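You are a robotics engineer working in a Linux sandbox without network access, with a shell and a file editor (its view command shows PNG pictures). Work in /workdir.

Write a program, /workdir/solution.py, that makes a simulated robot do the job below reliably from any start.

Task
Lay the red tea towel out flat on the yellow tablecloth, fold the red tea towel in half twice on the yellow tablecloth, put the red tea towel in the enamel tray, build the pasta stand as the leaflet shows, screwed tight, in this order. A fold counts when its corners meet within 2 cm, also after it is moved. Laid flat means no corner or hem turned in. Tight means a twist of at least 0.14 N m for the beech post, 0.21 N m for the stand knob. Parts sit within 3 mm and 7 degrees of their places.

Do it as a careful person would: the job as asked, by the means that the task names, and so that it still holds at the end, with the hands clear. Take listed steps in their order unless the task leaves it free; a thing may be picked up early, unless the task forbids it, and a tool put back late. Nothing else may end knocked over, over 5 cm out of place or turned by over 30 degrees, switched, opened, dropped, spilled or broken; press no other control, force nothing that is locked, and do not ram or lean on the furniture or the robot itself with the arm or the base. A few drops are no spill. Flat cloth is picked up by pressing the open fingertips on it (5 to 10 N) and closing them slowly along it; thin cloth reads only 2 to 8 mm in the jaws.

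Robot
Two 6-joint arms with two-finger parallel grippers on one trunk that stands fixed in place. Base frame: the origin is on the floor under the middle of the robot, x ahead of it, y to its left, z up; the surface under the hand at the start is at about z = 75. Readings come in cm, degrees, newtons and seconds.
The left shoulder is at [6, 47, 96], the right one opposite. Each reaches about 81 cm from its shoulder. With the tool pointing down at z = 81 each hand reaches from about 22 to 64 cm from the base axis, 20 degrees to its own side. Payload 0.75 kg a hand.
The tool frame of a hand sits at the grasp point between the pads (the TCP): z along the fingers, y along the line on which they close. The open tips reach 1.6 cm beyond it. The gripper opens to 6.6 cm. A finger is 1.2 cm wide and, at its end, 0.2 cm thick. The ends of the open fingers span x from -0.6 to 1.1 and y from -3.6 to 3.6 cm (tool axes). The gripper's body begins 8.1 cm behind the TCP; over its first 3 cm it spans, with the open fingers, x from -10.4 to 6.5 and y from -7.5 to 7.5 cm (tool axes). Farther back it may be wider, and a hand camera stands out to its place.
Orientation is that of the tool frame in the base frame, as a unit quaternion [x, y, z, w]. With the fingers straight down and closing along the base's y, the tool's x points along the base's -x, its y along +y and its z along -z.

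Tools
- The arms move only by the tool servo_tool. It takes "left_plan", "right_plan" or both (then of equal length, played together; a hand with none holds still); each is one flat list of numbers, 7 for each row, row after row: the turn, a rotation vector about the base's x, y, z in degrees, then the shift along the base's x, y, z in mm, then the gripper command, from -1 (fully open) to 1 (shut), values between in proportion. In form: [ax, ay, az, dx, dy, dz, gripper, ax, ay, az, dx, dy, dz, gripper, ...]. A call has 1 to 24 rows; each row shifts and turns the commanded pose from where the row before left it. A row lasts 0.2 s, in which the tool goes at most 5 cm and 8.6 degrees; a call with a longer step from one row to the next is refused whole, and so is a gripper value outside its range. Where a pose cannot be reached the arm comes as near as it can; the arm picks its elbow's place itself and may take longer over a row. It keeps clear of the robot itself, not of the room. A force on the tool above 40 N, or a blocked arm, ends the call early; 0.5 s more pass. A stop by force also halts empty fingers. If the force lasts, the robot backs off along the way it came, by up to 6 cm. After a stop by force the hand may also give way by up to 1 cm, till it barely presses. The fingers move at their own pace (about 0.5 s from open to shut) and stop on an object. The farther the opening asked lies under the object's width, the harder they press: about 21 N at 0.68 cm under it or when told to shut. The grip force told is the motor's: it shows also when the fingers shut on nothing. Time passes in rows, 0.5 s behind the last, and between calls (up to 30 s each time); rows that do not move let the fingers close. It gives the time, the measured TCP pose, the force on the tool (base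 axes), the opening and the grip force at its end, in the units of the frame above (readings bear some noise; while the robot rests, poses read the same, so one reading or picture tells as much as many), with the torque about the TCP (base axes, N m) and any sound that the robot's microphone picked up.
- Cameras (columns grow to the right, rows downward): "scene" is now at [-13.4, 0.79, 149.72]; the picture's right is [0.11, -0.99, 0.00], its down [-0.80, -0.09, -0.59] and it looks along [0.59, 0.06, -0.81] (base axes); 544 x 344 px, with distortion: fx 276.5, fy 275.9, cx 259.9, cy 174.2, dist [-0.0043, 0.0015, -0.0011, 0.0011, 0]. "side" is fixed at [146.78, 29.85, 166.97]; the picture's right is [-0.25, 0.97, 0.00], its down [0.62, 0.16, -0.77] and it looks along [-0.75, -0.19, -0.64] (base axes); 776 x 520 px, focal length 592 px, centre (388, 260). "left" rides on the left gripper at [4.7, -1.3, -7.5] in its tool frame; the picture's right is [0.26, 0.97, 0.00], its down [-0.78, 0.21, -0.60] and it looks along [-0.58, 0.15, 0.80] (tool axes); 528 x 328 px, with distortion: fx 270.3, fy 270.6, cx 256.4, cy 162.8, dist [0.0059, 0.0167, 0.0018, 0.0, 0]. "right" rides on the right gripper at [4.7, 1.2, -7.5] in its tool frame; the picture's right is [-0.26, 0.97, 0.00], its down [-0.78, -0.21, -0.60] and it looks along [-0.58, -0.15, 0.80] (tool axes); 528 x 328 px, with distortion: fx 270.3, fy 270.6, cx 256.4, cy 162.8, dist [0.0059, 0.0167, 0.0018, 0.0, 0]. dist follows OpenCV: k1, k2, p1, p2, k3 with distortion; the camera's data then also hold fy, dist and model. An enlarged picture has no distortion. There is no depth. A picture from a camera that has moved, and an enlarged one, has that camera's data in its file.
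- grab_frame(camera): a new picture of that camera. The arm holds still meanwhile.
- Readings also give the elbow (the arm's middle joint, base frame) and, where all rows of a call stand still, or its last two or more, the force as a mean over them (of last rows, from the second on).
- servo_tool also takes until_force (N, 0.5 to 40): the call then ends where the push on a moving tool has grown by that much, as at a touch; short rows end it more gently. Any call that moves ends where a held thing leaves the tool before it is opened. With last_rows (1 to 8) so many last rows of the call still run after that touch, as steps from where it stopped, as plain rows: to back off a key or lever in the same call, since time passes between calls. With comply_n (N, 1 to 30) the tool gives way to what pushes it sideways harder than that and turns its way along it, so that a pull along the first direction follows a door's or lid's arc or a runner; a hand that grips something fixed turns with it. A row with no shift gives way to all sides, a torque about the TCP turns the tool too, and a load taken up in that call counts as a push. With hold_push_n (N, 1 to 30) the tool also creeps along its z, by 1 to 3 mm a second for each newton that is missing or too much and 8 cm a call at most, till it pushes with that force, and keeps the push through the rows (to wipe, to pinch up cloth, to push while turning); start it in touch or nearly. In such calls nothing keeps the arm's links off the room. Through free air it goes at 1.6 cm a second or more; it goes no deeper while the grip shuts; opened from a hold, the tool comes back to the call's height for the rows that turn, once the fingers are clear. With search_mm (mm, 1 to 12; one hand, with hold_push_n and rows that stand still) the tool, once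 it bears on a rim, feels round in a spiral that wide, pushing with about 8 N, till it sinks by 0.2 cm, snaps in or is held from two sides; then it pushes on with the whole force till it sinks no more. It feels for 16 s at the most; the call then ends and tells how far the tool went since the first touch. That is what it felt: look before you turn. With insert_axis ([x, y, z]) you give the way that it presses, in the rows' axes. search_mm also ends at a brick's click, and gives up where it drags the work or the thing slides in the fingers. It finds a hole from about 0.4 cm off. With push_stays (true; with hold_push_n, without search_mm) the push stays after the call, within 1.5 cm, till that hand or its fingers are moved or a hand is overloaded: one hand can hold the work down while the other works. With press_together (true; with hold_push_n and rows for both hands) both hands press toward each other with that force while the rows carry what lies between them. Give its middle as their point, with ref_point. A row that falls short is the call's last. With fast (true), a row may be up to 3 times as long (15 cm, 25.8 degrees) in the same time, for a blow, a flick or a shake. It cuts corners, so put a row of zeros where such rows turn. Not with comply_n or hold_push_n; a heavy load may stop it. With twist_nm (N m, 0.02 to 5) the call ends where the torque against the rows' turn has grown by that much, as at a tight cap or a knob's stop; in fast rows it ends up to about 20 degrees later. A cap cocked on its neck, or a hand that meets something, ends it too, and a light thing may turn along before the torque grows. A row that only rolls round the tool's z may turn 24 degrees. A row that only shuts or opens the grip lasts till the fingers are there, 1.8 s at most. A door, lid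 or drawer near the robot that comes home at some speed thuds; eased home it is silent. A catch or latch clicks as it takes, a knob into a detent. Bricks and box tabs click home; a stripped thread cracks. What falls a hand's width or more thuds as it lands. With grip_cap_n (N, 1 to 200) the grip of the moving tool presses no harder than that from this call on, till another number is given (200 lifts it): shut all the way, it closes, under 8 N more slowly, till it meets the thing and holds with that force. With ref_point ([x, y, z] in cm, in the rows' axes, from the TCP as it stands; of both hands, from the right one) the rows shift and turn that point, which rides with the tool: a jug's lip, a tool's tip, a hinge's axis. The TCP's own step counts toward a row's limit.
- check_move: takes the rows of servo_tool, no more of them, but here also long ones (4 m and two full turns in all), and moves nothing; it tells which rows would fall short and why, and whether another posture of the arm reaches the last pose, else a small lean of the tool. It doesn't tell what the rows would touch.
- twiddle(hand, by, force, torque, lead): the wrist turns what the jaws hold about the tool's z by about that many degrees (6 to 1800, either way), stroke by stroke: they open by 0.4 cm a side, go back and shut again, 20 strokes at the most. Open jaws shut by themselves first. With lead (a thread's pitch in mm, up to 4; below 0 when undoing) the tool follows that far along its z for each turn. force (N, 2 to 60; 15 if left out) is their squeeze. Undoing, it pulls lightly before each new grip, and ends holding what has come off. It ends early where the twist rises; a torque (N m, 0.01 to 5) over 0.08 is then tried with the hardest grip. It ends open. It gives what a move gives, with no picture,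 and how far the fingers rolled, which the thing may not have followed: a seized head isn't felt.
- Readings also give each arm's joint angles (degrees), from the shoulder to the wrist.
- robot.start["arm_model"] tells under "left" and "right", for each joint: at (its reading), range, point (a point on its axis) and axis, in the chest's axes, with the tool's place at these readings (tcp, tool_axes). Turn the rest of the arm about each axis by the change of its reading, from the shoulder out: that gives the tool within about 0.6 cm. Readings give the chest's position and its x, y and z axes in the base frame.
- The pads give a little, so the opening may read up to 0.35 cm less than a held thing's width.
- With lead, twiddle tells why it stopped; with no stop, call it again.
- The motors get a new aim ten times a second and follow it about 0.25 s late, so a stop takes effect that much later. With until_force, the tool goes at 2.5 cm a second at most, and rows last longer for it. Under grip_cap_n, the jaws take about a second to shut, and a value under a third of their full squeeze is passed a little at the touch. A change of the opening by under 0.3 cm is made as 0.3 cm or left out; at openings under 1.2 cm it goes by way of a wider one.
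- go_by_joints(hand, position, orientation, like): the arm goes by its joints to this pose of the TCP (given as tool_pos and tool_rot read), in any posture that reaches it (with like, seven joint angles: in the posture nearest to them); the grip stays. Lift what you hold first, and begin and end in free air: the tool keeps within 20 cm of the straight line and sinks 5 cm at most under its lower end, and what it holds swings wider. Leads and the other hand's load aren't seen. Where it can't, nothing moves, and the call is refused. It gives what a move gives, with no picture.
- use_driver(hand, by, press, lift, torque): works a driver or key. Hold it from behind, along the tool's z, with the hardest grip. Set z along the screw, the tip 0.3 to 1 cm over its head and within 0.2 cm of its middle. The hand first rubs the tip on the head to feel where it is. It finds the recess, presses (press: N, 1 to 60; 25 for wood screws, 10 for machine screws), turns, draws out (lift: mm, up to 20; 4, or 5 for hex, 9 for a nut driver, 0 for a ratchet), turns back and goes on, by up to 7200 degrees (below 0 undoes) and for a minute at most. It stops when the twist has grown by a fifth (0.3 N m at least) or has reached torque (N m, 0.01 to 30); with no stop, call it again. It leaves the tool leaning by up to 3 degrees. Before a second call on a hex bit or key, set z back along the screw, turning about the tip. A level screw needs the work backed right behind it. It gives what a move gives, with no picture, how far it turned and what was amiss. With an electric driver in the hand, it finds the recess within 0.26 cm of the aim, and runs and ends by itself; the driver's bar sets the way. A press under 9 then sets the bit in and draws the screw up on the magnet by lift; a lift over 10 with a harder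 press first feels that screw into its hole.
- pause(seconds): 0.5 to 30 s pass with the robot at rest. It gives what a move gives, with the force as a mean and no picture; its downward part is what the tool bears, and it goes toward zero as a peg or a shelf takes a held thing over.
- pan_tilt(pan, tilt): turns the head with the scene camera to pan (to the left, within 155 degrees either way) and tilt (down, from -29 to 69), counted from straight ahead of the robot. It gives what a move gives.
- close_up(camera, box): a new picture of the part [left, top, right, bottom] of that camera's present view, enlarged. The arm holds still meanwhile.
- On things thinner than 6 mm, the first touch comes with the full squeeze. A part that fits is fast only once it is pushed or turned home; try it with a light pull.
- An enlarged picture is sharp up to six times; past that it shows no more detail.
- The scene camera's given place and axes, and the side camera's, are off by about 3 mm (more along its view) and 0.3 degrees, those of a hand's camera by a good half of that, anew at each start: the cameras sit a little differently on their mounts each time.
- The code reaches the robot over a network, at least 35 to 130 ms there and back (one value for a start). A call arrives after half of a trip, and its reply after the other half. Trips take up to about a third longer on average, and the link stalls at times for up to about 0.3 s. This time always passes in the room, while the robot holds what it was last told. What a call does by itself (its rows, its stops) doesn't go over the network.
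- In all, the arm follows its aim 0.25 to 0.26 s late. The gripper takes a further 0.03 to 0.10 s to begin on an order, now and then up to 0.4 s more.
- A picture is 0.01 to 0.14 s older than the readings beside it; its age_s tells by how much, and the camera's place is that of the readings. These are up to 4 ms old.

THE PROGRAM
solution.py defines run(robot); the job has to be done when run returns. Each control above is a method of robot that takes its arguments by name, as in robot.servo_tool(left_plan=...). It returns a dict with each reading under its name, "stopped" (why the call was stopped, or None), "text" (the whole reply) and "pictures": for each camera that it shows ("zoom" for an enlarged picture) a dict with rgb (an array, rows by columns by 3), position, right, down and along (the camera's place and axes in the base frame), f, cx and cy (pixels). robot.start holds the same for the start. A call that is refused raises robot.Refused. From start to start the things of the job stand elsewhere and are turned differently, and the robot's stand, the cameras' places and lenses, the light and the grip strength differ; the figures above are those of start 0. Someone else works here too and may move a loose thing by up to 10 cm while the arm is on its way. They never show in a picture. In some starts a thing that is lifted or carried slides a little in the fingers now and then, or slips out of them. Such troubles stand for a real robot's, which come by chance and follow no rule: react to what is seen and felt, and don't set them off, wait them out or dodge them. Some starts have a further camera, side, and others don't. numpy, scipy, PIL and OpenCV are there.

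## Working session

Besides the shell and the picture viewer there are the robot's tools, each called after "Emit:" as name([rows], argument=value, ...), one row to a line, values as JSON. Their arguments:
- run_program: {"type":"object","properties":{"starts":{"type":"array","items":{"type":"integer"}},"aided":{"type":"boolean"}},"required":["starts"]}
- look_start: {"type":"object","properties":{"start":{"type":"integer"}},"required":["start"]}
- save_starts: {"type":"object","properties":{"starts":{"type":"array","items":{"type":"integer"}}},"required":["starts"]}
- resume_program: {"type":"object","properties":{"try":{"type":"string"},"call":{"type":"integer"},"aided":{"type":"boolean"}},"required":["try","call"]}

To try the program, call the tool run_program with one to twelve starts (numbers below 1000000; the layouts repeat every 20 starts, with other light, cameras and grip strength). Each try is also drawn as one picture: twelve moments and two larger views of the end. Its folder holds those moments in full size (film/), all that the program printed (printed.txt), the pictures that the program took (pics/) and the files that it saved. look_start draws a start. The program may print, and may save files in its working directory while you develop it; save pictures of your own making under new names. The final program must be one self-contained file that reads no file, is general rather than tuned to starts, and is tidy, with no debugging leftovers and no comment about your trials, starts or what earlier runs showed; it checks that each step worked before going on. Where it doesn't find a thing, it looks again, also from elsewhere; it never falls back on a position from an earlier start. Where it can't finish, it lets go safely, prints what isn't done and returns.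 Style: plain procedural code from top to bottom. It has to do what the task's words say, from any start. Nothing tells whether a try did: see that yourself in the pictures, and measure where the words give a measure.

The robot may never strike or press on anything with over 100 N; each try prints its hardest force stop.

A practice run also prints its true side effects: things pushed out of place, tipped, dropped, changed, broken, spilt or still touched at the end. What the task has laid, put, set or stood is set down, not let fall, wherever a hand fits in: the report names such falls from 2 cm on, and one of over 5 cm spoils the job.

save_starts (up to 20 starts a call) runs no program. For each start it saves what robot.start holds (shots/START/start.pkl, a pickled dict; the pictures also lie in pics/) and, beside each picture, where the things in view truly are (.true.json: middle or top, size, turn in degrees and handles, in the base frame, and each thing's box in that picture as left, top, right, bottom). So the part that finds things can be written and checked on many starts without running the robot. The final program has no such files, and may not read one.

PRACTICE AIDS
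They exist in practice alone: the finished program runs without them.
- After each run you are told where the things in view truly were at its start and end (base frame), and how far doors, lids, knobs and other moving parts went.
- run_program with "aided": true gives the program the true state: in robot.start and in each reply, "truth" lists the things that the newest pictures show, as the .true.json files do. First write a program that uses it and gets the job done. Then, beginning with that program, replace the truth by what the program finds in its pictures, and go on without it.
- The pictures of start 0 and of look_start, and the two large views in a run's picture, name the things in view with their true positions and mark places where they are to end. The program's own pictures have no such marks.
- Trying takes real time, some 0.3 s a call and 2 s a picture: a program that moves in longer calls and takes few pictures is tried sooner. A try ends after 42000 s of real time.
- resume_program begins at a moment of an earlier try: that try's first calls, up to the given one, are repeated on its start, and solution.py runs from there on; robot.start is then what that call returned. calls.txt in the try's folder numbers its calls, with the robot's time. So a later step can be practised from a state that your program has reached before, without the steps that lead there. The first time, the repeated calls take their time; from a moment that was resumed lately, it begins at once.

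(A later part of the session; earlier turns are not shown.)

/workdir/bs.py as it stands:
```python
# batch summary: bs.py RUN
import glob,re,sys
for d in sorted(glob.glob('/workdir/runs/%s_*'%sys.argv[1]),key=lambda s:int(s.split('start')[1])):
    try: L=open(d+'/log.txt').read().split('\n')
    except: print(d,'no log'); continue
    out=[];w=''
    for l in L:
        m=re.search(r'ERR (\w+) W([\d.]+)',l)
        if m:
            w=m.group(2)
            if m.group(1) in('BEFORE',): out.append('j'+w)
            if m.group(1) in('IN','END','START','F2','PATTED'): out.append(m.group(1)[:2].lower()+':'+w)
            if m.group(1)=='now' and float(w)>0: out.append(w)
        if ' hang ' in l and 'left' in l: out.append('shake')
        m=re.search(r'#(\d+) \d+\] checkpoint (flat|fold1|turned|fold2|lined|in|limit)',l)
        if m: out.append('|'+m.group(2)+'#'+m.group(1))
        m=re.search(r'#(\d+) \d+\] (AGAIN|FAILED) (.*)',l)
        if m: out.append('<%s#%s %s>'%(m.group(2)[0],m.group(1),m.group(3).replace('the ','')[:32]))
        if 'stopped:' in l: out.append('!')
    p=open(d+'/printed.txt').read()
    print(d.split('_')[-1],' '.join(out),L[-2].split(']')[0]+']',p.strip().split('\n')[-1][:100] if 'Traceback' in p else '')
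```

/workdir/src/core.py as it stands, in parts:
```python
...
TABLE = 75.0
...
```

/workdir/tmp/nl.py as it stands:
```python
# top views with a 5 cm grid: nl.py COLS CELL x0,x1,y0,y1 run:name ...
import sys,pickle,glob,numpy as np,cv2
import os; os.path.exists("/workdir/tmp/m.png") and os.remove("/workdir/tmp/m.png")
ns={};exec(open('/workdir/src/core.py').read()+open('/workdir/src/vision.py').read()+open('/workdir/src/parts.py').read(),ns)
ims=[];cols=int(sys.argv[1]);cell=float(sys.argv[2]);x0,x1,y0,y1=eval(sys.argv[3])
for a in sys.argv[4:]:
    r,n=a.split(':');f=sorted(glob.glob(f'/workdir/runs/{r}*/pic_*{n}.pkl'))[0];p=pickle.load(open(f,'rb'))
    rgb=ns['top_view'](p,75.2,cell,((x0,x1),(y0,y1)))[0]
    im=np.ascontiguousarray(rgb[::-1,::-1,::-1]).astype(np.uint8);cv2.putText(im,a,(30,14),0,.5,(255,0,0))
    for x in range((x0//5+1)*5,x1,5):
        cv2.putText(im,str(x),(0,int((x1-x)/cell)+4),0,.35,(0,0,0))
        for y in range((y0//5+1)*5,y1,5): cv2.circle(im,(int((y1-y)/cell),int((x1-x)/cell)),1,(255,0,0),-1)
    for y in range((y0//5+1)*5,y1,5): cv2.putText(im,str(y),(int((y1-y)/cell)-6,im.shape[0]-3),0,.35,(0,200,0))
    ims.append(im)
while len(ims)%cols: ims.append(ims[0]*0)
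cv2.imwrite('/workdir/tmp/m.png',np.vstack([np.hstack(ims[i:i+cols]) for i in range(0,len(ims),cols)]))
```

View /workdir/tmp/m.png

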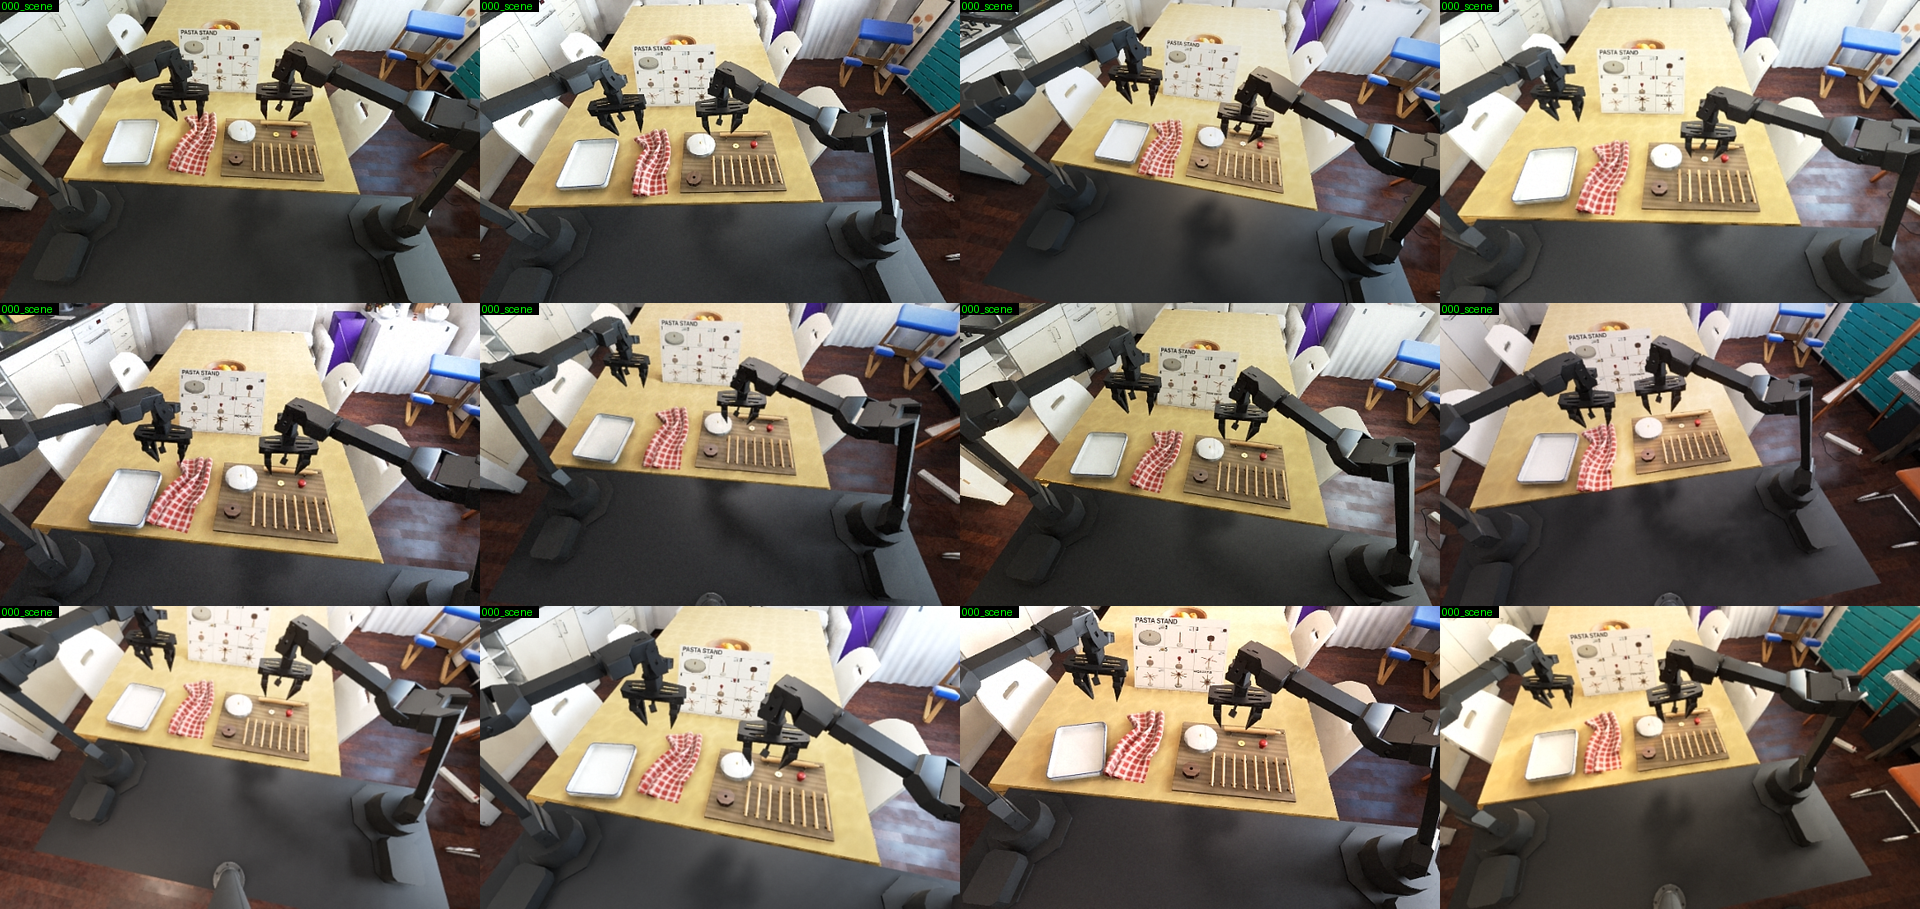

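```bash
cd /workdir
grep -c rope runs/14[6-8]_start*/log.txt | grep -v ':0'; grep -n "rope\|AGAIN\|flat?\|FAILED\|hang \|pinched" runs/148_start128/log.txt | cut -c1-210 | head -70
```

```text
runs/148_start128/log.txt:19
12:[108#58 141] flat? [ 0.97 12.1   6.51 11.54] 0.7 0.49
24:[135#74 183]     pinched left [28.4 31.9 75.3] t0.06 o0.27 F[-3.4  0.9  3.8] right [29.6 17.7 75.2] t-0.55 o0.61 F[-7.4 -9.4 10.1]
34:[154#87 237]     hang left [ 24.7  33.7 112.8] t-0.34 o0.27 F[ 0.2 -1.6 -3.3] right [ 25.7  14.7 112.7] t-16.27 o0.27 F[ 3.6 14.5  5. ]
35:[154#87 237] hang 26.4 14.3 114.0 | 28.4 15.9 80.4 | 31.5 34.2 81.3 | 23.0 34.4 116.7 | open 0.11 top 116.7 
42:[177#100 276] flat? [0.99 0.38 2.88 5.44] 1.29 0.86
43:[177#100 276] AGAIN the towel does not lie flat
45:[177#101 277] flat? [0.99 0.45 2.91 5.44] 1.29 0.86
53:[191#110 305]     pinched left [32.2 35.  75.4] t0.13 o1.37 F[-4.5  0.4  4.7] right [31.3 16.6 75.2] t0.11 o0.72 F[-7.3 -8.   8.8]
60:[205#118 338] AGAIN the towel slipped from a hand
67:[244#133 444]     rope left [66.1 26.5 77.4] t-16.09 o0.53 F[-8.4  2.4  1.7] right [ 25.1 -11.6  92.4] t-0.16 o0.0 F[ 0.9  2.  -1.4]
75:[278#147 524]     rope left [66.2 26.3 77.2] t-16.09 o0.38 F[-7.   2.   1.2] right [ 25.1 -11.6  92.3] t-0.23 o0.0 F[2.1 4.6 0.9]
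85:[311#163 596]     rope left [66.2 26.4 77.2] t-15.81 o0.34 F[-9.   2.2  1.8] right [ 25.1 -11.6  92. ] t-0.22 o0.0 F[1.6 3.5 0.8]
93:[342#177 654]     rope left [66.2 26.3 77.1] t-15.88 o0.19 F[-1.4 -0.1  1.7] right [ 25.1 -11.6  91.9] t-0.28 o0.0 F[1.6 3.3 1.5]
95:[357#182 684]     rope left [65.5 23.3 77.1] t-17.06 o0.19 F[-8.3  2.8  1.5] right [ 25.1 -11.6  91.9] t-0.28 o0.0 F[1.5 3.3 1.5]
97:[373#187 718]     rope left [66.7 19.7 77.3] t-21.33 o0.19 F[-6.6  2.8  1.8] right [ 25.1 -11.6  91.9] t-0.28 o0.0 F[1.5 3.5 1.1]
104:[385#195 752]     pinched left [66.8 19.8 76.6] t-21.57 o0.19 F[-5.7  2.4  2.6] right [30.5 17.4 75.2] t-0.70 o0.27 F[0.3 1.  7.7]
113:[414#209 817]     pinched left [33.1 25.4 75.2] t0.64 o0.23 F[-2.3  0.8  3.8] right [43.  13.6 81.2] t-20.32 o0.27 F[-0.7 -1.   1.8]
118:[430#217 851]     hang left [ 24.8  32.  112.1] t0.65 o0.23 F[-0.4 -1.   1.2] right [ 25.5  14.7 112.3] t-15.64 o0.27 F[ 4.5 14.6  4.8]
119:[430#217 851] hang 27.6 16.8 81.0 | 26.2 14.9 110.4 | 26.2 28.6 115.2 | 17.9 24.2 82.2 | open 0.08 top 116.7 
126:[454#230 887] AGAIN the towel does not lie flat
135:[485#243 947]     rope left [66.4 26.6 77.1] t-15.91 o0.23 F[-6.1  1.8  1.6] right [ 25.1 -12.1  92.1] t-0.33 o0.0 F[ 2.6  4.  -0.1]
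145:[518#258 1019]     rope left [66.1 26.5 77. ] t-15.54 o0.27 F[-8.6  2.6  1.8] right [ 25.1 -12.   92.1] t-0.34 o0.0 F[0.4 0.8 1.9]
154:[549#273 1086]     rope left [65.8 26.9 77.5] t-16.21 o0.34 F[-8.   2.1  1.6] right [ 25.1 -12.   91.9] t-0.38 o0.0 F[0.1 0.7 2. ]
162:[580#287 1138]     rope left [66.2 26.4 77. ] t-15.90 o0.19 F[-8.9  2.6  1.5] right [ 25.1 -12.   91.7] t-0.39 o0.0 F[0.6 1.  2.4]
170:[612#301 1190]     rope left [66.4 26.3 77.2] t-16.07 o0.27 F[-9.4  3.   1.2] right [ 25.1 -12.   91.5] t-0.42 o0.0 F[0.5 0.6 2.3]
172:[627#306 1220]     rope left [62.1 24.7 77.2] t-8.34 o0.27 F[-4.2  1.2  1.2] right [ 25.1 -12.   91.5] t-0.42 o0.0 F[0.2 0.4 2.7]
174:[642#311 1256]     rope left [62.6 28.9 77.2] t-5.57 o0.27 F[-7.8  1.9  0.9] right [ 25.1 -12.   91.5] t-0.41 o0.0 F[0.2 0.7 2.6]
181:[654#319 1293]     pinched left [62.8 28.9 76.4] t-5.85 o0.27 F[-0.6  0.   3. ] right [30.5 13.3 75.2] t-0.82 o0.27 F[1.  0.9 5.2]
190:[682#333 1362]     pinched left [35.  24.5 75.3] t0.55 o1.22 F[-2.5 -0.4  4.7] right [42.7 13.5 81.3] t-20.05 o0.23 F[-3.6 -5.7  0.6]
194:[697#340 1392]     hang left [ 24.7  29.2 112.1] t0.71 o0.27 F[ 0.1 -2.5  2.4] right [ 25.4  14.7 112.1] t-15.87 o0.23 F[ 3.  12.1  2.3]
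195:[697#340 1392] hang 27.3 15.1 82.2 | 26.9 16.2 110.9 | 27.0 27.9 111.0 | 18.1 31.1 81.8 | open 0.11 top 114.8 
201:[720#352 1427] AGAIN the towel does not lie flat
210:[751#365 1487]     rope left [66.1 26.3 77.3] t-15.91 o0.27 F[-9.   2.8  1.9] right [ 25.1 -11.8  91.8] t-0.27 o0.0 F[2.7 5.4 0.3]
219:[786#380 1558]     rope left [66.1 26.5 77. ] t-15.49 o0.38 F[-8.6  2.6  1.7] right [ 25.  -11.8  91.5] t-0.32 o0.0 F[2.6 5.3 0.6]
228:[817#395 1641]     rope left [66.2 26.6 77.4] t-15.54 o0.34 F[-8.4  2.6  1.6] right [ 25.  -11.8  91.3] t-0.36 o0.0 F[2.4 4.6 0.9]
237:[850#410 1712]     rope left [66.1 26.4 77.2] t-16.08 o0.34 F[-6.4  1.9  1.8] right [ 25.1 -11.8  91.1] t-0.38 o0.0 F[2.  3.5 1. ]
247:[883#426 1769]     rope left [66.  26.5 77.2] t-15.66 o0.27 F[-8.6  2.5  1.4] right [ 25.  -11.8  90.9] t-0.41 o0.0 F[1.5 3.3 1.3]
249:[898#431 1802]     rope left [65.2 18.2 77.4] t-19.26 o0.27 F[-7.2  3.2  1.6] right [ 25.  -11.8  90.9] t-0.41 o0.0 F[1.7 3.1 1.2]
256:[911#440 1846]     pinched left [65.3 18.2 76.2] t-19.55 o0.27 F[-5.1  2.   2.9] right [28.7 13.  75.8] t0.20 o0.34 F[-0.4  7.   6.6]
271:[968#471 1938] FAILED a hand did not get hold of the towel
341:[1192#633 2185] AGAIN the left arm does not reach [53.0, 20.0, 103.0]
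342:[1192#633 2185] AGAIN the left arm does not reach [53.0, 20.0, 103.0]
343:[1192#633 2185] AGAIN the left arm does not reach [53.0, 20.0, 103.0]
344:[1192#633 2185] FAILED the left arm does not reach [53.0, 20.0, 103.0]
```

```bash
cd /workdir && python3 bs.py 148 | cut -c1-260; cat tmp/sw.py; cat tmp/L.py
```

```text
start120 shake |flat#97 |fold1#156 1.0 pa:1.0 pa:1.0 |turned#181 1.0 |fold2#232 10.1 |lined#244 10.1 st:10.1 in:11.8 |in#264 en:11.9 ! ! ! ! ! [1287#923 2012] 
start121 shake <A#101 towel does not lie flat> shake <A#133 towel does not lie flat> shake <A#164 towel does not lie flat> shake <A#200 towel does not lie flat> shake <F#251 towel does not lie flat> <A#265 left arm does not reach [67.0, 6> ! <A#266 an arm was 
start122 shake <A#114 towel does not lie flat> shake |flat#151 |fold1#209 2.0 pa:2.1 pa:2.2 |turned#234 2.2 |fold2#292 4.1 |lined#304 4.1 st:4.1 in:5.0 |in#322 j5.0 j4.2 j4.2 en:4.1 ! ! ! ! ! <A#1029 a rod does not go into hub> [1462#1090 2305] 
start123 shake <A#100 towel does not lie flat> ! shake <A#140 towel does not lie flat> shake <A#185 towel does not lie flat> shake <A#228 towel does not lie flat> ! shake <F#279 towel does not lie flat> <A#292 left arm does not reach [67.0, 4> ! <A#293 an arm 
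start124 shake <A#101 towel does not lie flat> shake |flat#132 |fold1#190 1.7 pa:1.7 pa:1.7 |turned#215 1.7 |fold2#279 3.8 |lined#291 3.8 st:3.8 in:4.2 |in#309 j4.2 pa:3.6 j3.6 pa:4.0 j4.0 pa:4.0 en:4.2 ! ! ! ! ! ! <A#734 an arm was stopped on its way> <A#762 
start125 shake |flat#98 |fold1#171 2.1 pa:2.3 pa:2.3 |turned#196 2.3 |fold2#253 10.0 <A#265 tray did not come along> 10.0 |lined#275 10.0 st:10.0 in:3.5 <A#298 tray has been moved> <A#311 tray did not come along> <F#320 tray did not come along> ! ! <A#520 fing
start126 ! shake <A#101 towel does not lie flat> shake |flat#131 |fold1#183 0.8 pa:0.7 pa:0.8 |turned#208 0.8 |fold2#262 2.0 |lined#274 2.0 st:2.0 in:2.2 |in#295 j2.2 pa:1.8 j1.8 en:1.4 ! ! ! ! ! ! ! <A#824 rod is not seen in right hand> <A#826 rod is not seen
start127 shake <A#100 towel does not lie flat> <A#140 towel is not where both hands re> shake |flat#171 |fold1#236 2.5 pa:2.7 pa:2.7 |turned#261 2.7 |fold2#317 3.8 <A#329 tray did not come along> 3.8 |lined#339 3.8 st:3.8 in:4.4 |in#358 j4.4 pa:4.3 j4.3 pa:4.0
start128 shake <A#100 towel does not lie flat> ! <A#118 towel slipped from a hand> ! shake <A#230 towel does not lie flat> ! ! shake <A#352 towel does not lie flat> <F#471 a hand did not get hold of towel> ! ! ! <A#633 left arm does not reach [53.0, 2> <A#633 
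start129 shake |flat#112 |fold1#159 1.8 pa:1.1 pa:1.1 |turned#184 1.1 |fold2#239 9.9 |lined#251 9.9 st:9.9 in:1.2 |in#271 en:11.5 ! ! ! ! <A#716 a rod does not go into hub> [1349#945 2169] 
start140 shake <A#99 towel does not lie flat> shake |flat#132 |fold1#197 1.3 pa:1.2 pa:1.1 |turned#222 1.1 |fold2#286 2.4 |lined#298 2.4 st:2.4 in:3.8 |in#319 j3.8 pa:3.5 j3.5 pa:3.4 j3.3 pa:3.3 en:3.3 ! ! <A#610 washer is not seated> <A#666 washer is not foun
start141 shake |flat#102 |fold1#161 2.5 pa:2.7 pa:2.7 |turned#186 2.7 <A#243 right arm does not reach [33.0, > 8.2 <A#246 towel does not lie evenly> 8.2 <F#256 towel does not lie evenly> ! ! ! <A#457 hub does not go on> <A#522 hub does not go on> <A#537 hub is
# sw.py COLS CELL run ... : top views at the SWING / released / F lines
import sys,re,glob,subprocess
a=[]
for r in sys.argv[3:]:
    r,_,pat=r.partition(':');d=glob.glob(f'runs/{r}*')[0]
    for l in open(d+'/log.txt'):
        if re.search(pat or 'SWING|ERR released|ERR F[12]',l):
            n=int(re.search(r'#(\d+)',l)[1]);fs=[f for f in sorted(glob.glob(d+'/pic_*_scene.pkl')) if int(f[-14:-10])<=n];a.append(f'{r}:{fs[-1][-14:-4]}')
import os
subprocess.run(['python3','tmp/nl.py',sys.argv[1],sys.argv[2],os.environ.get('BOX','18,48,10,46')]+a)
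import sys,pickle,glob,numpy as np,cv2
sys.path.append('/workdir/tmp'); import u
ns=u.lib('core','vision','parts','cloth','towel','stand'); ns['log']=lambda *a:None
np.set_printoptions(precision=2,suppress=True,linewidth=200)
globals().update({k:v for k,v in ns.items() if not k.startswith('__')})
def state(run,cp):
    S.clear(); S.update(pickle.load(open(f'/workdir/runs/{run}/cp_{cp}.pkl','rb')))
def picture(run,name):
    return pickle.load(open(sorted(glob.glob(f'/workdir/runs/{run}/pic_{name}*.pkl'))[0],'rb'))
```

```bash
cd /workdir && sed -n '104,126p;181,201p' runs/148_start128/log.txt | cut -c1-200; ls runs/148_start128/pic_*scene.pkl | sed 's/.*pic_//;s/_scene.pkl//' | tr '\n' ' ' | cut -c1-600; cat tmp/nl.py
```

```text
[385#195 752]     pinched left [66.8 19.8 76.6] t-21.57 o0.19 F[-5.7  2.4  2.6] right [30.5 17.4 75.2] t-0.70 o0.27 F[0.3 1.  7.7]
[402#202 789] seen 33.0 36.4 75.1 | 43.4 12.6 79.7 | 33.6 27.1 75.3 | 47.9 46.4 75.6 | open 0.47 top 82.8 seen (30.2 21.8) (46.9 15.4) (45.8 48.8) (32.0 39.8)
[406#204 795] vacated 0.0
[409#206 801]     bear left [31.5 23.6 75.1] t0.55 o6.57 F[-1.7  1.5 11.2] right [42.9 13.4 81.5] t-20.15 o0.27 F[-4.2 -6.3  1.6]
[409#206 801]     pressed left [31.5 23.6 75.1] t0.55 o6.57 F[-1.7  1.5 11.2] right [42.9 13.4 81.5] t-20.15 o0.27 F[-4.2 -6.3  1.6]
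[412#207 809]   stopped: servo_tool stopped in row 11 (left hand): the held thing left the tool; the commanded pose is now the measured one
[412#207 809]     bear left [32.9 25.4 75.2] t0.66 o1.29 F[-0.8  1.5  0.2] right [42.9 13.4 81.5] t-19.97 o0.27 F[-0.8 -0.6  0.4]
[412#208 811]     bear left [33.1 25.4 75.2] t0.65 o1.29 F[-4.3  1.5  6.7] right [42.9 13.4 81.5] t-19.97 o0.27 F[-0.9 -2.2  0. ]
[414#209 817]     bear left [33.1 25.4 75.2] t0.64 o0.23 F[-2.3  0.8  3.8] right [43.  13.6 81.2] t-20.32 o0.27 F[-0.7 -1.   1.8]
[414#209 817]     pinched left [33.1 25.4 75.2] t0.64 o0.23 F[-2.3  0.8  3.8] right [43.  13.6 81.2] t-20.32 o0.27 F[-0.7 -1.   1.8]
[424#212 840]     spread left [ 25.8  30.6 112.8] t-0.58 o0.23 F[ 3.8 -3.4  2.8] right [ 26.4  15.8 112.4] t-14.03 o0.27 F[ 0.5  2.6 -1.7]
[425#213 842]     spread left [ 25.7  31.6 112.8] t-0.59 o0.23 F[ 2.8 -3.   1.5] right [ 26.4  15.8 112.4] t-14.03 o0.27 F[ 0.8  3.5 -2.1]
[426#214 843]     spread left [ 25.7  32.5 112.9] t-0.53 o0.23 F[ 2.6 -2.8  0.7] right [ 26.3  15.8 112.4] t-14.03 o0.27 F[3.6 8.6 1.9]
[427#215 845]     spread left [ 25.7  33.3 113. ] t-0.49 o0.23 F[ 2.9 -6.1  2.2] right [ 26.2  15.9 112.5] t-13.98 o0.27 F[ 3.8 12.9  2.6]
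[430#217 851]     hang left [ 24.8  32.  112.1] t0.65 o0.23 F[-0.4 -1.   1.2] right [ 25.5  14.7 112.3] t-15.64 o0.27 F[ 4.5 14.6  4.8]
[430#217 851] hang 27.6 16.8 81.0 | 26.2 14.9 110.4 | 26.2 28.6 115.2 | 17.9 24.2 82.2 | open 0.08 top 116.7 
[439#221 865] seen 51.9 19.9 75.1 | 20.9 27.2 74.5 | 18.4 32.9 74.7 | 38.4 31.4 75.1 | open 0.52 top 79.6 seen (27.6 19.2) (51.4 19.0) (50.6 33.6) (21.4 37.2)
[442#223 868] vacated 0.0
[445#225 872]     bear left [50.1 26.  75.4] t0.01 o0.0 F[-5.1  3.   4.8] right [ 25.1 -11.9  92.1] t-0.40 o5.02 F[ 3.2  6.1 -0.7]
[448#226 879]     stroked left [61.5 25.6 75.6] t-0.26 o0.0 F[-9.3  1.7  7.4] right [ 25.1 -11.9  92.1] t-0.40 o5.02 F[ 4.4  5.9 -1.2]
[449#227 881]     stroked left [61.6 25.9 75.6] t-0.16 o0.0 F[ 9.7 -6.1  3. ] right [ 25.1 -11.9  92.1] t-0.40 o5.02 F[ 2.9  6.  -0.7]
[454#230 887] seen 63.6 20.1 75.1 | 30.8 24.4 75.2 | 28.4 31.4 77.1 | 47.8 30.6 75.1 | open 0.53 top 79.2 seen (40.2 16.8) (63.0 20.0) (54.2 35.6) (27.2 32.2)
[454#230 887] AGAIN the towel does not lie flat
[654#319 1293]     pinched left [62.8 28.9 76.4] t-5.85 o0.27 F[-0.6  0.   3. ] right [30.5 13.3 75.2] t-0.82 o0.27 F[1.  0.9 5.2]
[671#326 1334] seen 33.3 37.5 75.1 | 44.1 15.2 80.2 | 33.7 26.9 75.3 | 43.4 52.1 79.6 | open 0.43 top 83.3 seen (31.4 21.4) (48.6 15.0) (48.8 54.2) (32.2 40.8)
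[674#328 1340] vacated 0.0
[677#330 1347]     bear left [33.3 22.7 75.2] t0.52 o6.61 F[-2.9  3.  10.3] right [42.7 13.5 81.3] t-20.04 o0.23 F[-5.7 -8.4  1.5]
[677#330 1347]     pressed left [33.3 22.7 75.2] t0.52 o6.61 F[-2.9  3.  10.3] right [42.7 13.5 81.3] t-20.04 o0.23 F[-5.7 -8.4  1.5]
[680#331 1356]   stopped: servo_tool stopped in row 11 (left hand): the held thing left the tool; the commanded pose is now the measured one
[680#331 1356]     bear left [34.9 24.5 75.3] t0.45 o1.06 F[-0.3 -1.2  8.2] right [42.7 13.4 81.2] t-19.93 o0.23 F[-3.  -5.  -0.7]
[681#332 1359]     bear left [35.  24.5 75.3] t0.46 o1.06 F[-4.   0.7  8.3] right [42.7 13.4 81.2] t-19.95 o0.23 F[-2.  -4.5  0.2]
[682#333 1362]     bear left [35.  24.5 75.3] t0.55 o1.22 F[-2.5 -0.4  4.7] right [42.7 13.5 81.3] t-20.05 o0.23 F[-3.6 -5.7  0.6]
[682#333 1362]     pinched left [35.  24.5 75.3] t0.55 o1.22 F[-2.5 -0.4  4.7] right [42.7 13.5 81.3] t-20.05 o0.23 F[-3.6 -5.7  0.6]
[692#336 1383]     spread left [ 26.   28.8 113. ] t-0.64 o0.27 F[ 3.1 -3.1  2.7] right [ 26.3  16.1 113.1] t-14.39 o0.23 F[ 0.1  4.5 -0.6]
[693#337 1385]     spread left [ 25.9  29.8 113. ] t-0.60 o0.27 F[ 3.1 -4.3  2.3] right [ 26.3  16.1 113.1] t-14.36 o0.23 F[ 1.7  4.6 -1.1]
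[694#338 1387]     spread left [ 25.7  30.6 113.1] t-0.54 o0.27 F[ 2.9 -7.2  2.9] right [ 26.2  16.1 113.1] t-14.32 o0.23 F[ 1.5  6.7 -0.6]
[697#340 1392]     hang left [ 24.7  29.2 112.1] t0.71 o0.27 F[ 0.1 -2.5  2.4] right [ 25.4  14.7 112.1] t-15.87 o0.23 F[ 3.  12.1  2.3]
[697#340 1392] hang 27.3 15.1 82.2 | 26.9 16.2 110.9 | 27.0 27.9 111.0 | 18.1 31.1 81.8 | open 0.11 top 114.8 
[706#344 1405] seen 53.7 21.4 75.6 | 23.2 18.6 75.1 | 24.3 28.9 76.7 | 39.4 31.4 75.1 | open 0.55 top 79.1 seen (26.6 14.0) (53.9 20.1) (49.2 35.0) (21.5 32.3)
[709#346 1408] vacated 0.0
[712#348 1413]     bear left [50.2 27.2 75.4] t0.07 o0.0 F[-2.1  1.2  6.2] right [ 25.  -11.6  91.8] t-0.35 o5.05 F[ 3.1  5.8 -0.8]
[715#349 1421]     stroked left [61.7 26.6 75.6] t-0.22 o0.0 F[-10.5   2.8   5.5] right [ 25.  -11.6  91.8] t-0.35 o5.05 F[ 2.2  6.3 -0.8]
[720#352 1427] seen 64.5 20.6 75.6 | 33.7 19.1 75.1 | 35.0 29.6 76.7 | 48.8 32.0 75.1 | open 0.54 top 79.2 seen (37.2 14.6) (64.3 19.5) (60.7 34.4) (32.5 33.2)
[720#352 1427] AGAIN the towel does not lie flat
0004 0005 0006 0007 0008 0009 0010 0011 0012 0048 0049 0051 0057 0058 0059 0061 0067 0069 0091 0093 0100 0101 0102 0104 0123 0125 0134 0137 0139 0148 0151 0153 0164 0167 0169 0178 0183 0188 0190 0202 0204 0221 0223 0230 0231 0233 0244 0247 0249 0259 0262 0264 0274 0277 0279 0288 0291 0293 0302 0307 0312 0314 0326 0328 0344 0346 0352 0353 0355 0366 0369 0371 0381 0384 0386 0396 0399 0401 0411 0414 0416 0427 0432 0434 0447 0449 0463 0465 0471 0477 0495 0505 0508 0524 0532 0541 0545 0551 0562 0570 0579 0587 0597 0606 0615 
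# top views with a 5 cm grid: nl.py COLS CELL x0,x1,y0,y1 run:name ...
import sys,pickle,glob,numpy as np,cv2
import os; os.path.exists("/workdir/tmp/m.png") and os.remove("/workdir/tmp/m.png")
ns={};exec(open('/workdir/src/core.py').read()+open('/workdir/src/vision.py').read()+open('/workdir/src/parts.py').read(),ns)
ims=[];cols=int(sys.argv[1]);cell=float(sys.argv[2]);x0,x1,y0,y1=eval(sys.argv[3])
for a in sys.argv[4:]:
    r,n=a.split(':');f=sorted(glob.glob(f'/workdir/runs/{r}*/pic_*{n}.pkl'))[0];p=pickle.load(open(f,'rb'))
    rgb=ns['top_view'](p,75.2,cell,((x0,x1),(y0,y1)))[0]
    im=np.ascontiguousarray(rgb[::-1,::-1,::-1]).astype(np.uint8);cv2.putText(im,a,(30,14),0,.5,(255,0,0))
    for x in range((x0//5+1)*5,x1,5):
        cv2.putText(im,str(x),(0,int((x1-x)/cell)+4),0,.35,(0,0,0))
        for y in range((y0//5+1)*5,y1,5): cv2.circle(im,(int((y1-y)/cell),int((x1-x)/cell)),1,(255,0,0),-1)
    for y in range((y0//5+1)*5,y1,5): cv2.putText(im,str(y),(int((y1-y)/cell)-6,im.shape[0]-3),0,.35,(0,200,0))
    ims.append(im)
while len(ims)%cols: ims.append(ims[0]*0)
cv2.imwrite('/workdir/tmp/m.png',np.vstack([np.hstack(ims[i:i+cols]) for i in range(0,len(ims),cols)]))
```

```bash
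cd /workdir && python3 tmp/nl.py 6 0.18 16,72,6,58 $(for n in 0100 0123 0134 0148 0164 0188 0202 0230 0312 0326 0352 0463; do echo 148_start128:${n}_scene; done)
```

```text
(no output)
```

View /workdir/tmp/m.png

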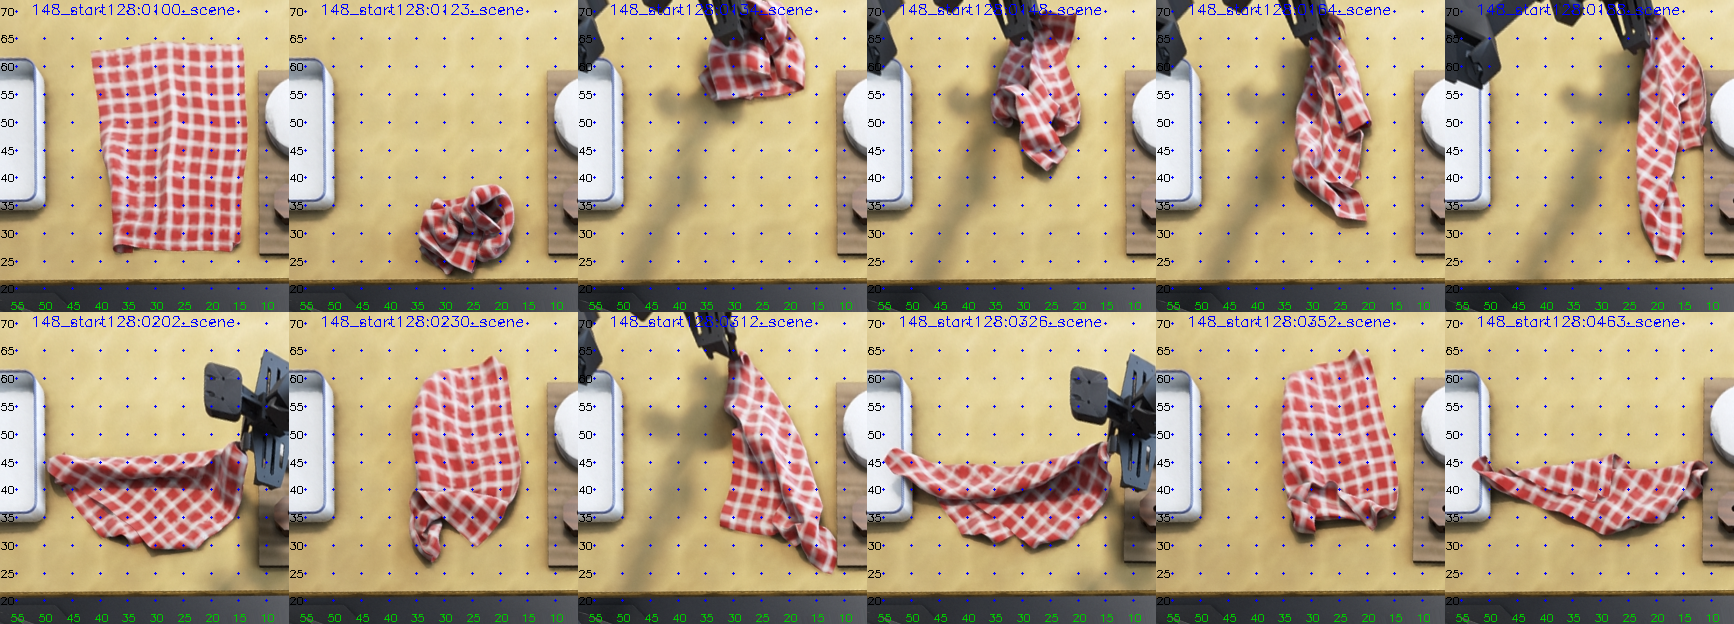

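```bash
cd /workdir && cat tmp/st.py; python3 tmp/st.py 146 147 148 | cut -c1-200
```

```text
# st.py RUNS : corner offsets by stage in the packet's axes (out = toward the open end, left = toward the open side)
import glob,re,sys,numpy as np
np.set_printoptions(precision=1,suppress=True,linewidth=220,sign=' ',floatmode='fixed')
def C(l,k): return np.array(l.split(k)[1].split('open')[0].replace('|','').split(),float).reshape(4,3)
def seen(l): return np.array(re.findall(r'\(([-\d.]+) ([-\d.]+)\)',l),float)
def U(v): return v[:2]/np.linalg.norm(v[:2])
def W(c): return max(np.linalg.norm(a-b) for a in c for b in c)
def load(runs):
  R={}
  for d in sorted(sum((glob.glob('/workdir/runs/%s*'%a) for a in runs),[])):
    r={};stage=None
    try: L=open(d+'/log.txt').readlines()
    except: continue
    for l in L:
        m=re.search(r'checkpoint (turned|fold2|lined|in)$',l.strip())
        if m: stage=m.group(1)
        if 'VARIANT' in l: r['var']=l.split('VARIANT')[1].strip()
        if 'SWING' in l: r['ex%d'%(1 if stage is None else 2)]=np.array(l.split('excess [')[1].split(']')[0].split(),float)
        if '] seen ' in l:
            c,s=C(l,'] seen '),seen(l)
            if stage=='turned' and 'f1' not in r:
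                u=U(c[3]-c[0]);v=np.array([-u[1],u[0]]);r['f1']=np.array([(c[1]-c[0])[:2]@v,(c[2]-c[3])[:2]@v,-(c[1]-c[0])[:2]@u,(c[2]-c[3])[:2]@u])
            if stage=='lined' and 'f2' not in r or stage=='fold2':
                v=U(s[2]-s[1]);u=np.array([-v[1],v[0]]);e=c-c[0];r['f2' if stage=='lined' else 'f2_']=np.r_[e[1:,:2]@u,e[1:,:2]@v,e[3,2],W(c)]
        if '] tray (' in l: y=np.radians(float(l.split('float64(')[1].split(')')[0])) if 'float64' in l else 0
        for key in ('in','end'):
          if '] %s '%key in l:
            c=C(l,'] %s '%key);v=np.array([np.cos(y),np.sin(y)]);u=np.array([-v[1],v[0]]);e=c-c[0];r[key]=np.r_[e[1:,:2]@u,e[1:,:2]@v,e[3,2],W(c)]
    if 'f2_' in r: r.setdefault('f2',r['f2_'])
    R[d[14:17]+'s'+d.split('start')[1]]=r
  return R
def fm(a): return ' '*43 if a is None else 'o%5.1f%5.1f%5.1f l%5.1f%5.1f%5.1f z%3.1f W%3.1f'%tuple(a)
if __name__=='__main__':
  print(' '*8,'ex1       f1: left c1,c2 out c1,c2  ex2')
  for k,r in load(sys.argv[1:]).items():
    if 'f1' in r: print('%-8s'%k,r.get('var',''),'%4.1f%5.1f'%tuple(r['ex1']),'|%5.1f%5.1f%5.1f%5.1f |'%tuple(r['f1']),'%4.1f%5.1f'%tuple(r.get('ex2',(9,9))),'|',fm(r.get('f2')),'|',fm(r.get('in')),*(['|',fm(r['end'])] if 'end' in r else []))
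         ex1       f1: left c1,c2 out c1,c2  ex2
146s0      0.6  0.1 | -1.8 -1.4  0.4 -0.3 |  0.0  0.0 | o  0.2  1.5  1.3 l -0.9 -0.6  0.5 z1.2 W2.2 | o  0.1  0.2 -0.3 l -0.6 -0.1  1.1 z1.1 W1.9
146s2      0.1  0.2 | -0.3 -1.2  0.1  0.1 | -0.1  0.1 | o  1.1-10.8-10.8 l -0.6 -0.9  0.8 z1.7 W12.0 | o  0.9-11.2-12.1 l -0.3  0.2  2.3 z1.7 W13.4
146s6     -0.2 -0.1 |  0.1 -0.9  0.2 -0.2 |  0.0  0.0 | o  0.1  3.0  2.8 l -0.4 -0.7  0.5 z0.7 W3.1 | o -0.3  3.4  1.2 l  0.3  0.5  1.7 z1.5 W3.7
146s7      0.4 -0.2 | -1.2 -1.7 -0.4  0.1 | -1.1  0.0 | o -0.3  2.6  1.1 l -0.5 -0.7  1.3 z0.5 W2.9 | o -0.4  1.6 -0.4 l -0.6 -0.6  1.6 z0.7 W3.0
146s8      0.5  0.1 | -0.0 -1.0 -0.3  0.0 |  0.3  0.4 | o -1.4  1.6 -0.6 l  0.6  0.1  1.3 z1.8 W3.2 | o -2.6  0.3 -2.2 l -0.1  0.1  0.9 z1.0 W2.9
147s22    -0.6 -0.4 |  0.8 -0.5 -0.1  0.2 |  0.0  3.6 | o -1.6  1.8-18.9 l  0.7 -1.4 -7.2 z-0.1 W21.5 | o -0.4  0.5-18.9 l  0.5 -2.1 -5.8 z-2.7 W20.5
147s25    -0.9  0.4 |  1.9 -1.1 -1.8  1.2 | -0.6  1.5 | o -3.3  3.7-16.8 l  1.2 -3.3 -5.0 z0.1 W20.7 |                                            
147s29    -0.1  0.2 | -0.1 -0.2  0.2 -0.3 |  0.7 -0.3 | o -0.2  1.7  0.6 l  0.0 -0.1  0.9 z0.0 W2.0 | o  0.1  2.5  1.0 l  0.0 -0.1  0.5 z0.0 W2.6
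147s43    -0.0  0.4 | -0.7 -0.4  0.4 -0.6 |  0.1  1.0 | o -0.8  2.2-17.6 l  0.0 -1.1 -4.8 z0.0 W20.1 |                                            
147s46    -0.8 -0.1 |  1.2 -0.4  0.0  0.0 | -0.0  0.1 | o  0.1  1.2  0.0 l -0.0  0.4  1.7 z1.2 W2.1 | o -1.9 -0.7 -1.8 l -0.1  0.5  1.6 z1.3 W2.7
147s47     0.2  0.3 | -0.4 -0.5  0.0 -0.4 |  0.5  0.6 | o -1.9  1.5-17.3 l  0.6 -0.7 -3.8 z0.0 W19.1 |                                            
147s60     0.0 -0.1 |  0.2 -0.6 -0.0 -0.1 |  0.5  0.3 | o -0.1  0.3 -1.0 l -0.3  0.3  1.7 z0.9 W2.3 | o -0.1  0.2 -1.6 l -0.3  0.5  2.3 z0.3 W3.0
147s64     0.0  0.2 | -0.5 -0.0  0.4 -0.2 | -0.4 -0.3 | o -0.3  2.1  0.8 l -0.5 -0.5  0.8 z1.3 W2.4 | o -0.1  2.6  0.6 l -0.4 -0.1  1.0 z1.3 W2.7
147s68    -0.6 -0.1 |  0.1 -0.2  0.6 -0.6 |  0.4  0.3 | o -0.1  1.5 -0.5 l -0.3 -0.7  1.0 z1.2 W2.9 | o -0.2  1.1 -1.2 l -0.0 -0.4  1.4 z1.2 W3.0
147s80     0.3  0.2 | -0.0 -0.1  0.4 -0.2 |  0.2  0.2 | o -0.2  1.3 -0.7 l  0.0 -0.0  0.6 z1.2 W2.3 |                                            
147s84    -0.3 -0.1 |  0.6 -0.4  0.1 -0.2 | -0.3  2.4 | o -0.4  2.8-15.9 l  0.1 -1.5 -8.1 z0.0 W19.8 |                                            
148s120  1.45 3.6  0.2 0.6 -0.3  0.3 |  0.9 -0.1  0.1 -0.0 | -0.2  0.4 | o -0.1 -9.7 -9.4 l  0.3 -0.5  0.5 z0.7 W10.1 | o -2.6-11.3-13.4 l  1.3  0.3  1.4 z2.0 W13.6
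148s122  1.45 4.2 -0.2 0.6 -0.6 -0.1 |  2.0  0.5 -0.4  0.7 | -0.0 -0.1 | o -0.8  0.4 -2.6 l  3.1  3.8  3.1 z0.7 W4.1 | o -1.1 -0.2 -4.0 l  2.1  2.6  3.0 z-0.2 W5.0 | o -1.3 -0.4 -2.9 l  2.1  2.6  2.6 
148s124  1.45 3.9  0.2 1.2 -0.6 -0.3 |  1.5  0.9  0.8 -0.6 | -0.6  0.2 | o -0.2  3.1 -0.1 l  2.5  2.2  1.5 z1.9 W3.8 | o -2.4  1.2 -2.3 l  2.9  3.5  1.9 z1.8 W4.2 | o -0.6  2.6  0.9 l  2.6  3.1  1.6 z
148s125  1.7 4.2  0.2 1.2 -1.4 -0.5 |  2.2  2.2  0.5 -0.3 | -2.1  3.7 | o -0.5 -9.1-13.9 l  3.5  3.9 -0.6 z2.2 W14.2 | o  2.4  2.1 -1.4 l -1.4 22.6 23.5 z0.4 W25.2
148s126  1.45 3.6 -0.2 1.2 -0.2  0.2 |  0.5  0.3  0.5 -0.4 |  0.0  0.0 | o -0.2  1.0 -0.7 l  1.0  0.3 -0.4 z0.6 W2.0 | o -0.5 -0.0 -2.0 l  1.4  1.0  0.8 z0.3 W2.2 | o -0.3  0.5 -0.8 l  1.4  0.9  0.9 z
148s127  1.7 3.9 -0.2 1.2 -1.5 -0.4 |  2.7  1.7 -0.0 -0.3 | -0.1  0.2 | o -0.2 -2.3 -1.9 l  3.1  2.3  1.6 z1.3 W3.8 | o -0.2 -3.1 -3.6 l  3.2  2.4  2.1 z1.3 W4.4 | o  0.1 -1.8 -0.9 l  2.8  2.8  1.1 z1
148s129  1.7 3.6  0.2 0.6  0.2  0.2 |  0.1  0.7  0.3 -0.5 | -0.0  0.2 | o -0.1 -8.9 -9.6 l  0.0  1.4  2.1 z0.9 W9.9 | o -0.8 -0.1-13.3 l  0.2  1.2  1.4 z1.4 W13.5
148s140  1.45 3.9 -0.2 0.6 -0.2 -0.5 |  0.3  0.6  0.4 -0.1 |  0.2  0.1 | o -0.2  1.0 -1.3 l  0.0 -0.5 -0.3 z1.2 W2.4 | o -0.0  0.5 -2.7 l  0.1 -1.2  0.7 z0.8 W3.8 | o  0.1  0.5 -2.3 l  0.0 -1.2  0.3 z
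148s141  1.7 4.2 -0.2 0.6 -1.3 -0.6 |  2.7  1.0 -0.8  0.6 | -1.0  2.9 |                                             |                                            
```

```bash
cd /workdir
grep -n "checkpoint flat\|checkpoint fold1\|checkpoint fold2" runs/148_start12[69]/log.txt; python3 tmp/nl.py 3 0.07 22,68,8,48 148_start126:0131_scene 148_start126:0185_scene 148_start126:0264_scene || ls runs/148_start126/pic_0[12]*
```

```text
runs/148_start126/log.txt:67:[227#131 366] checkpoint flat
runs/148_start126/log.txt:125:[331#183 579] checkpoint fold1
runs/148_start126/log.txt:206:[464#262 837] checkpoint fold2
runs/148_start129/log.txt:51:[199#112 281] checkpoint flat
runs/148_start129/log.txt:104:[281#159 434] checkpoint fold1
runs/148_start129/log.txt:185:[415#239 703] checkpoint fold2
```

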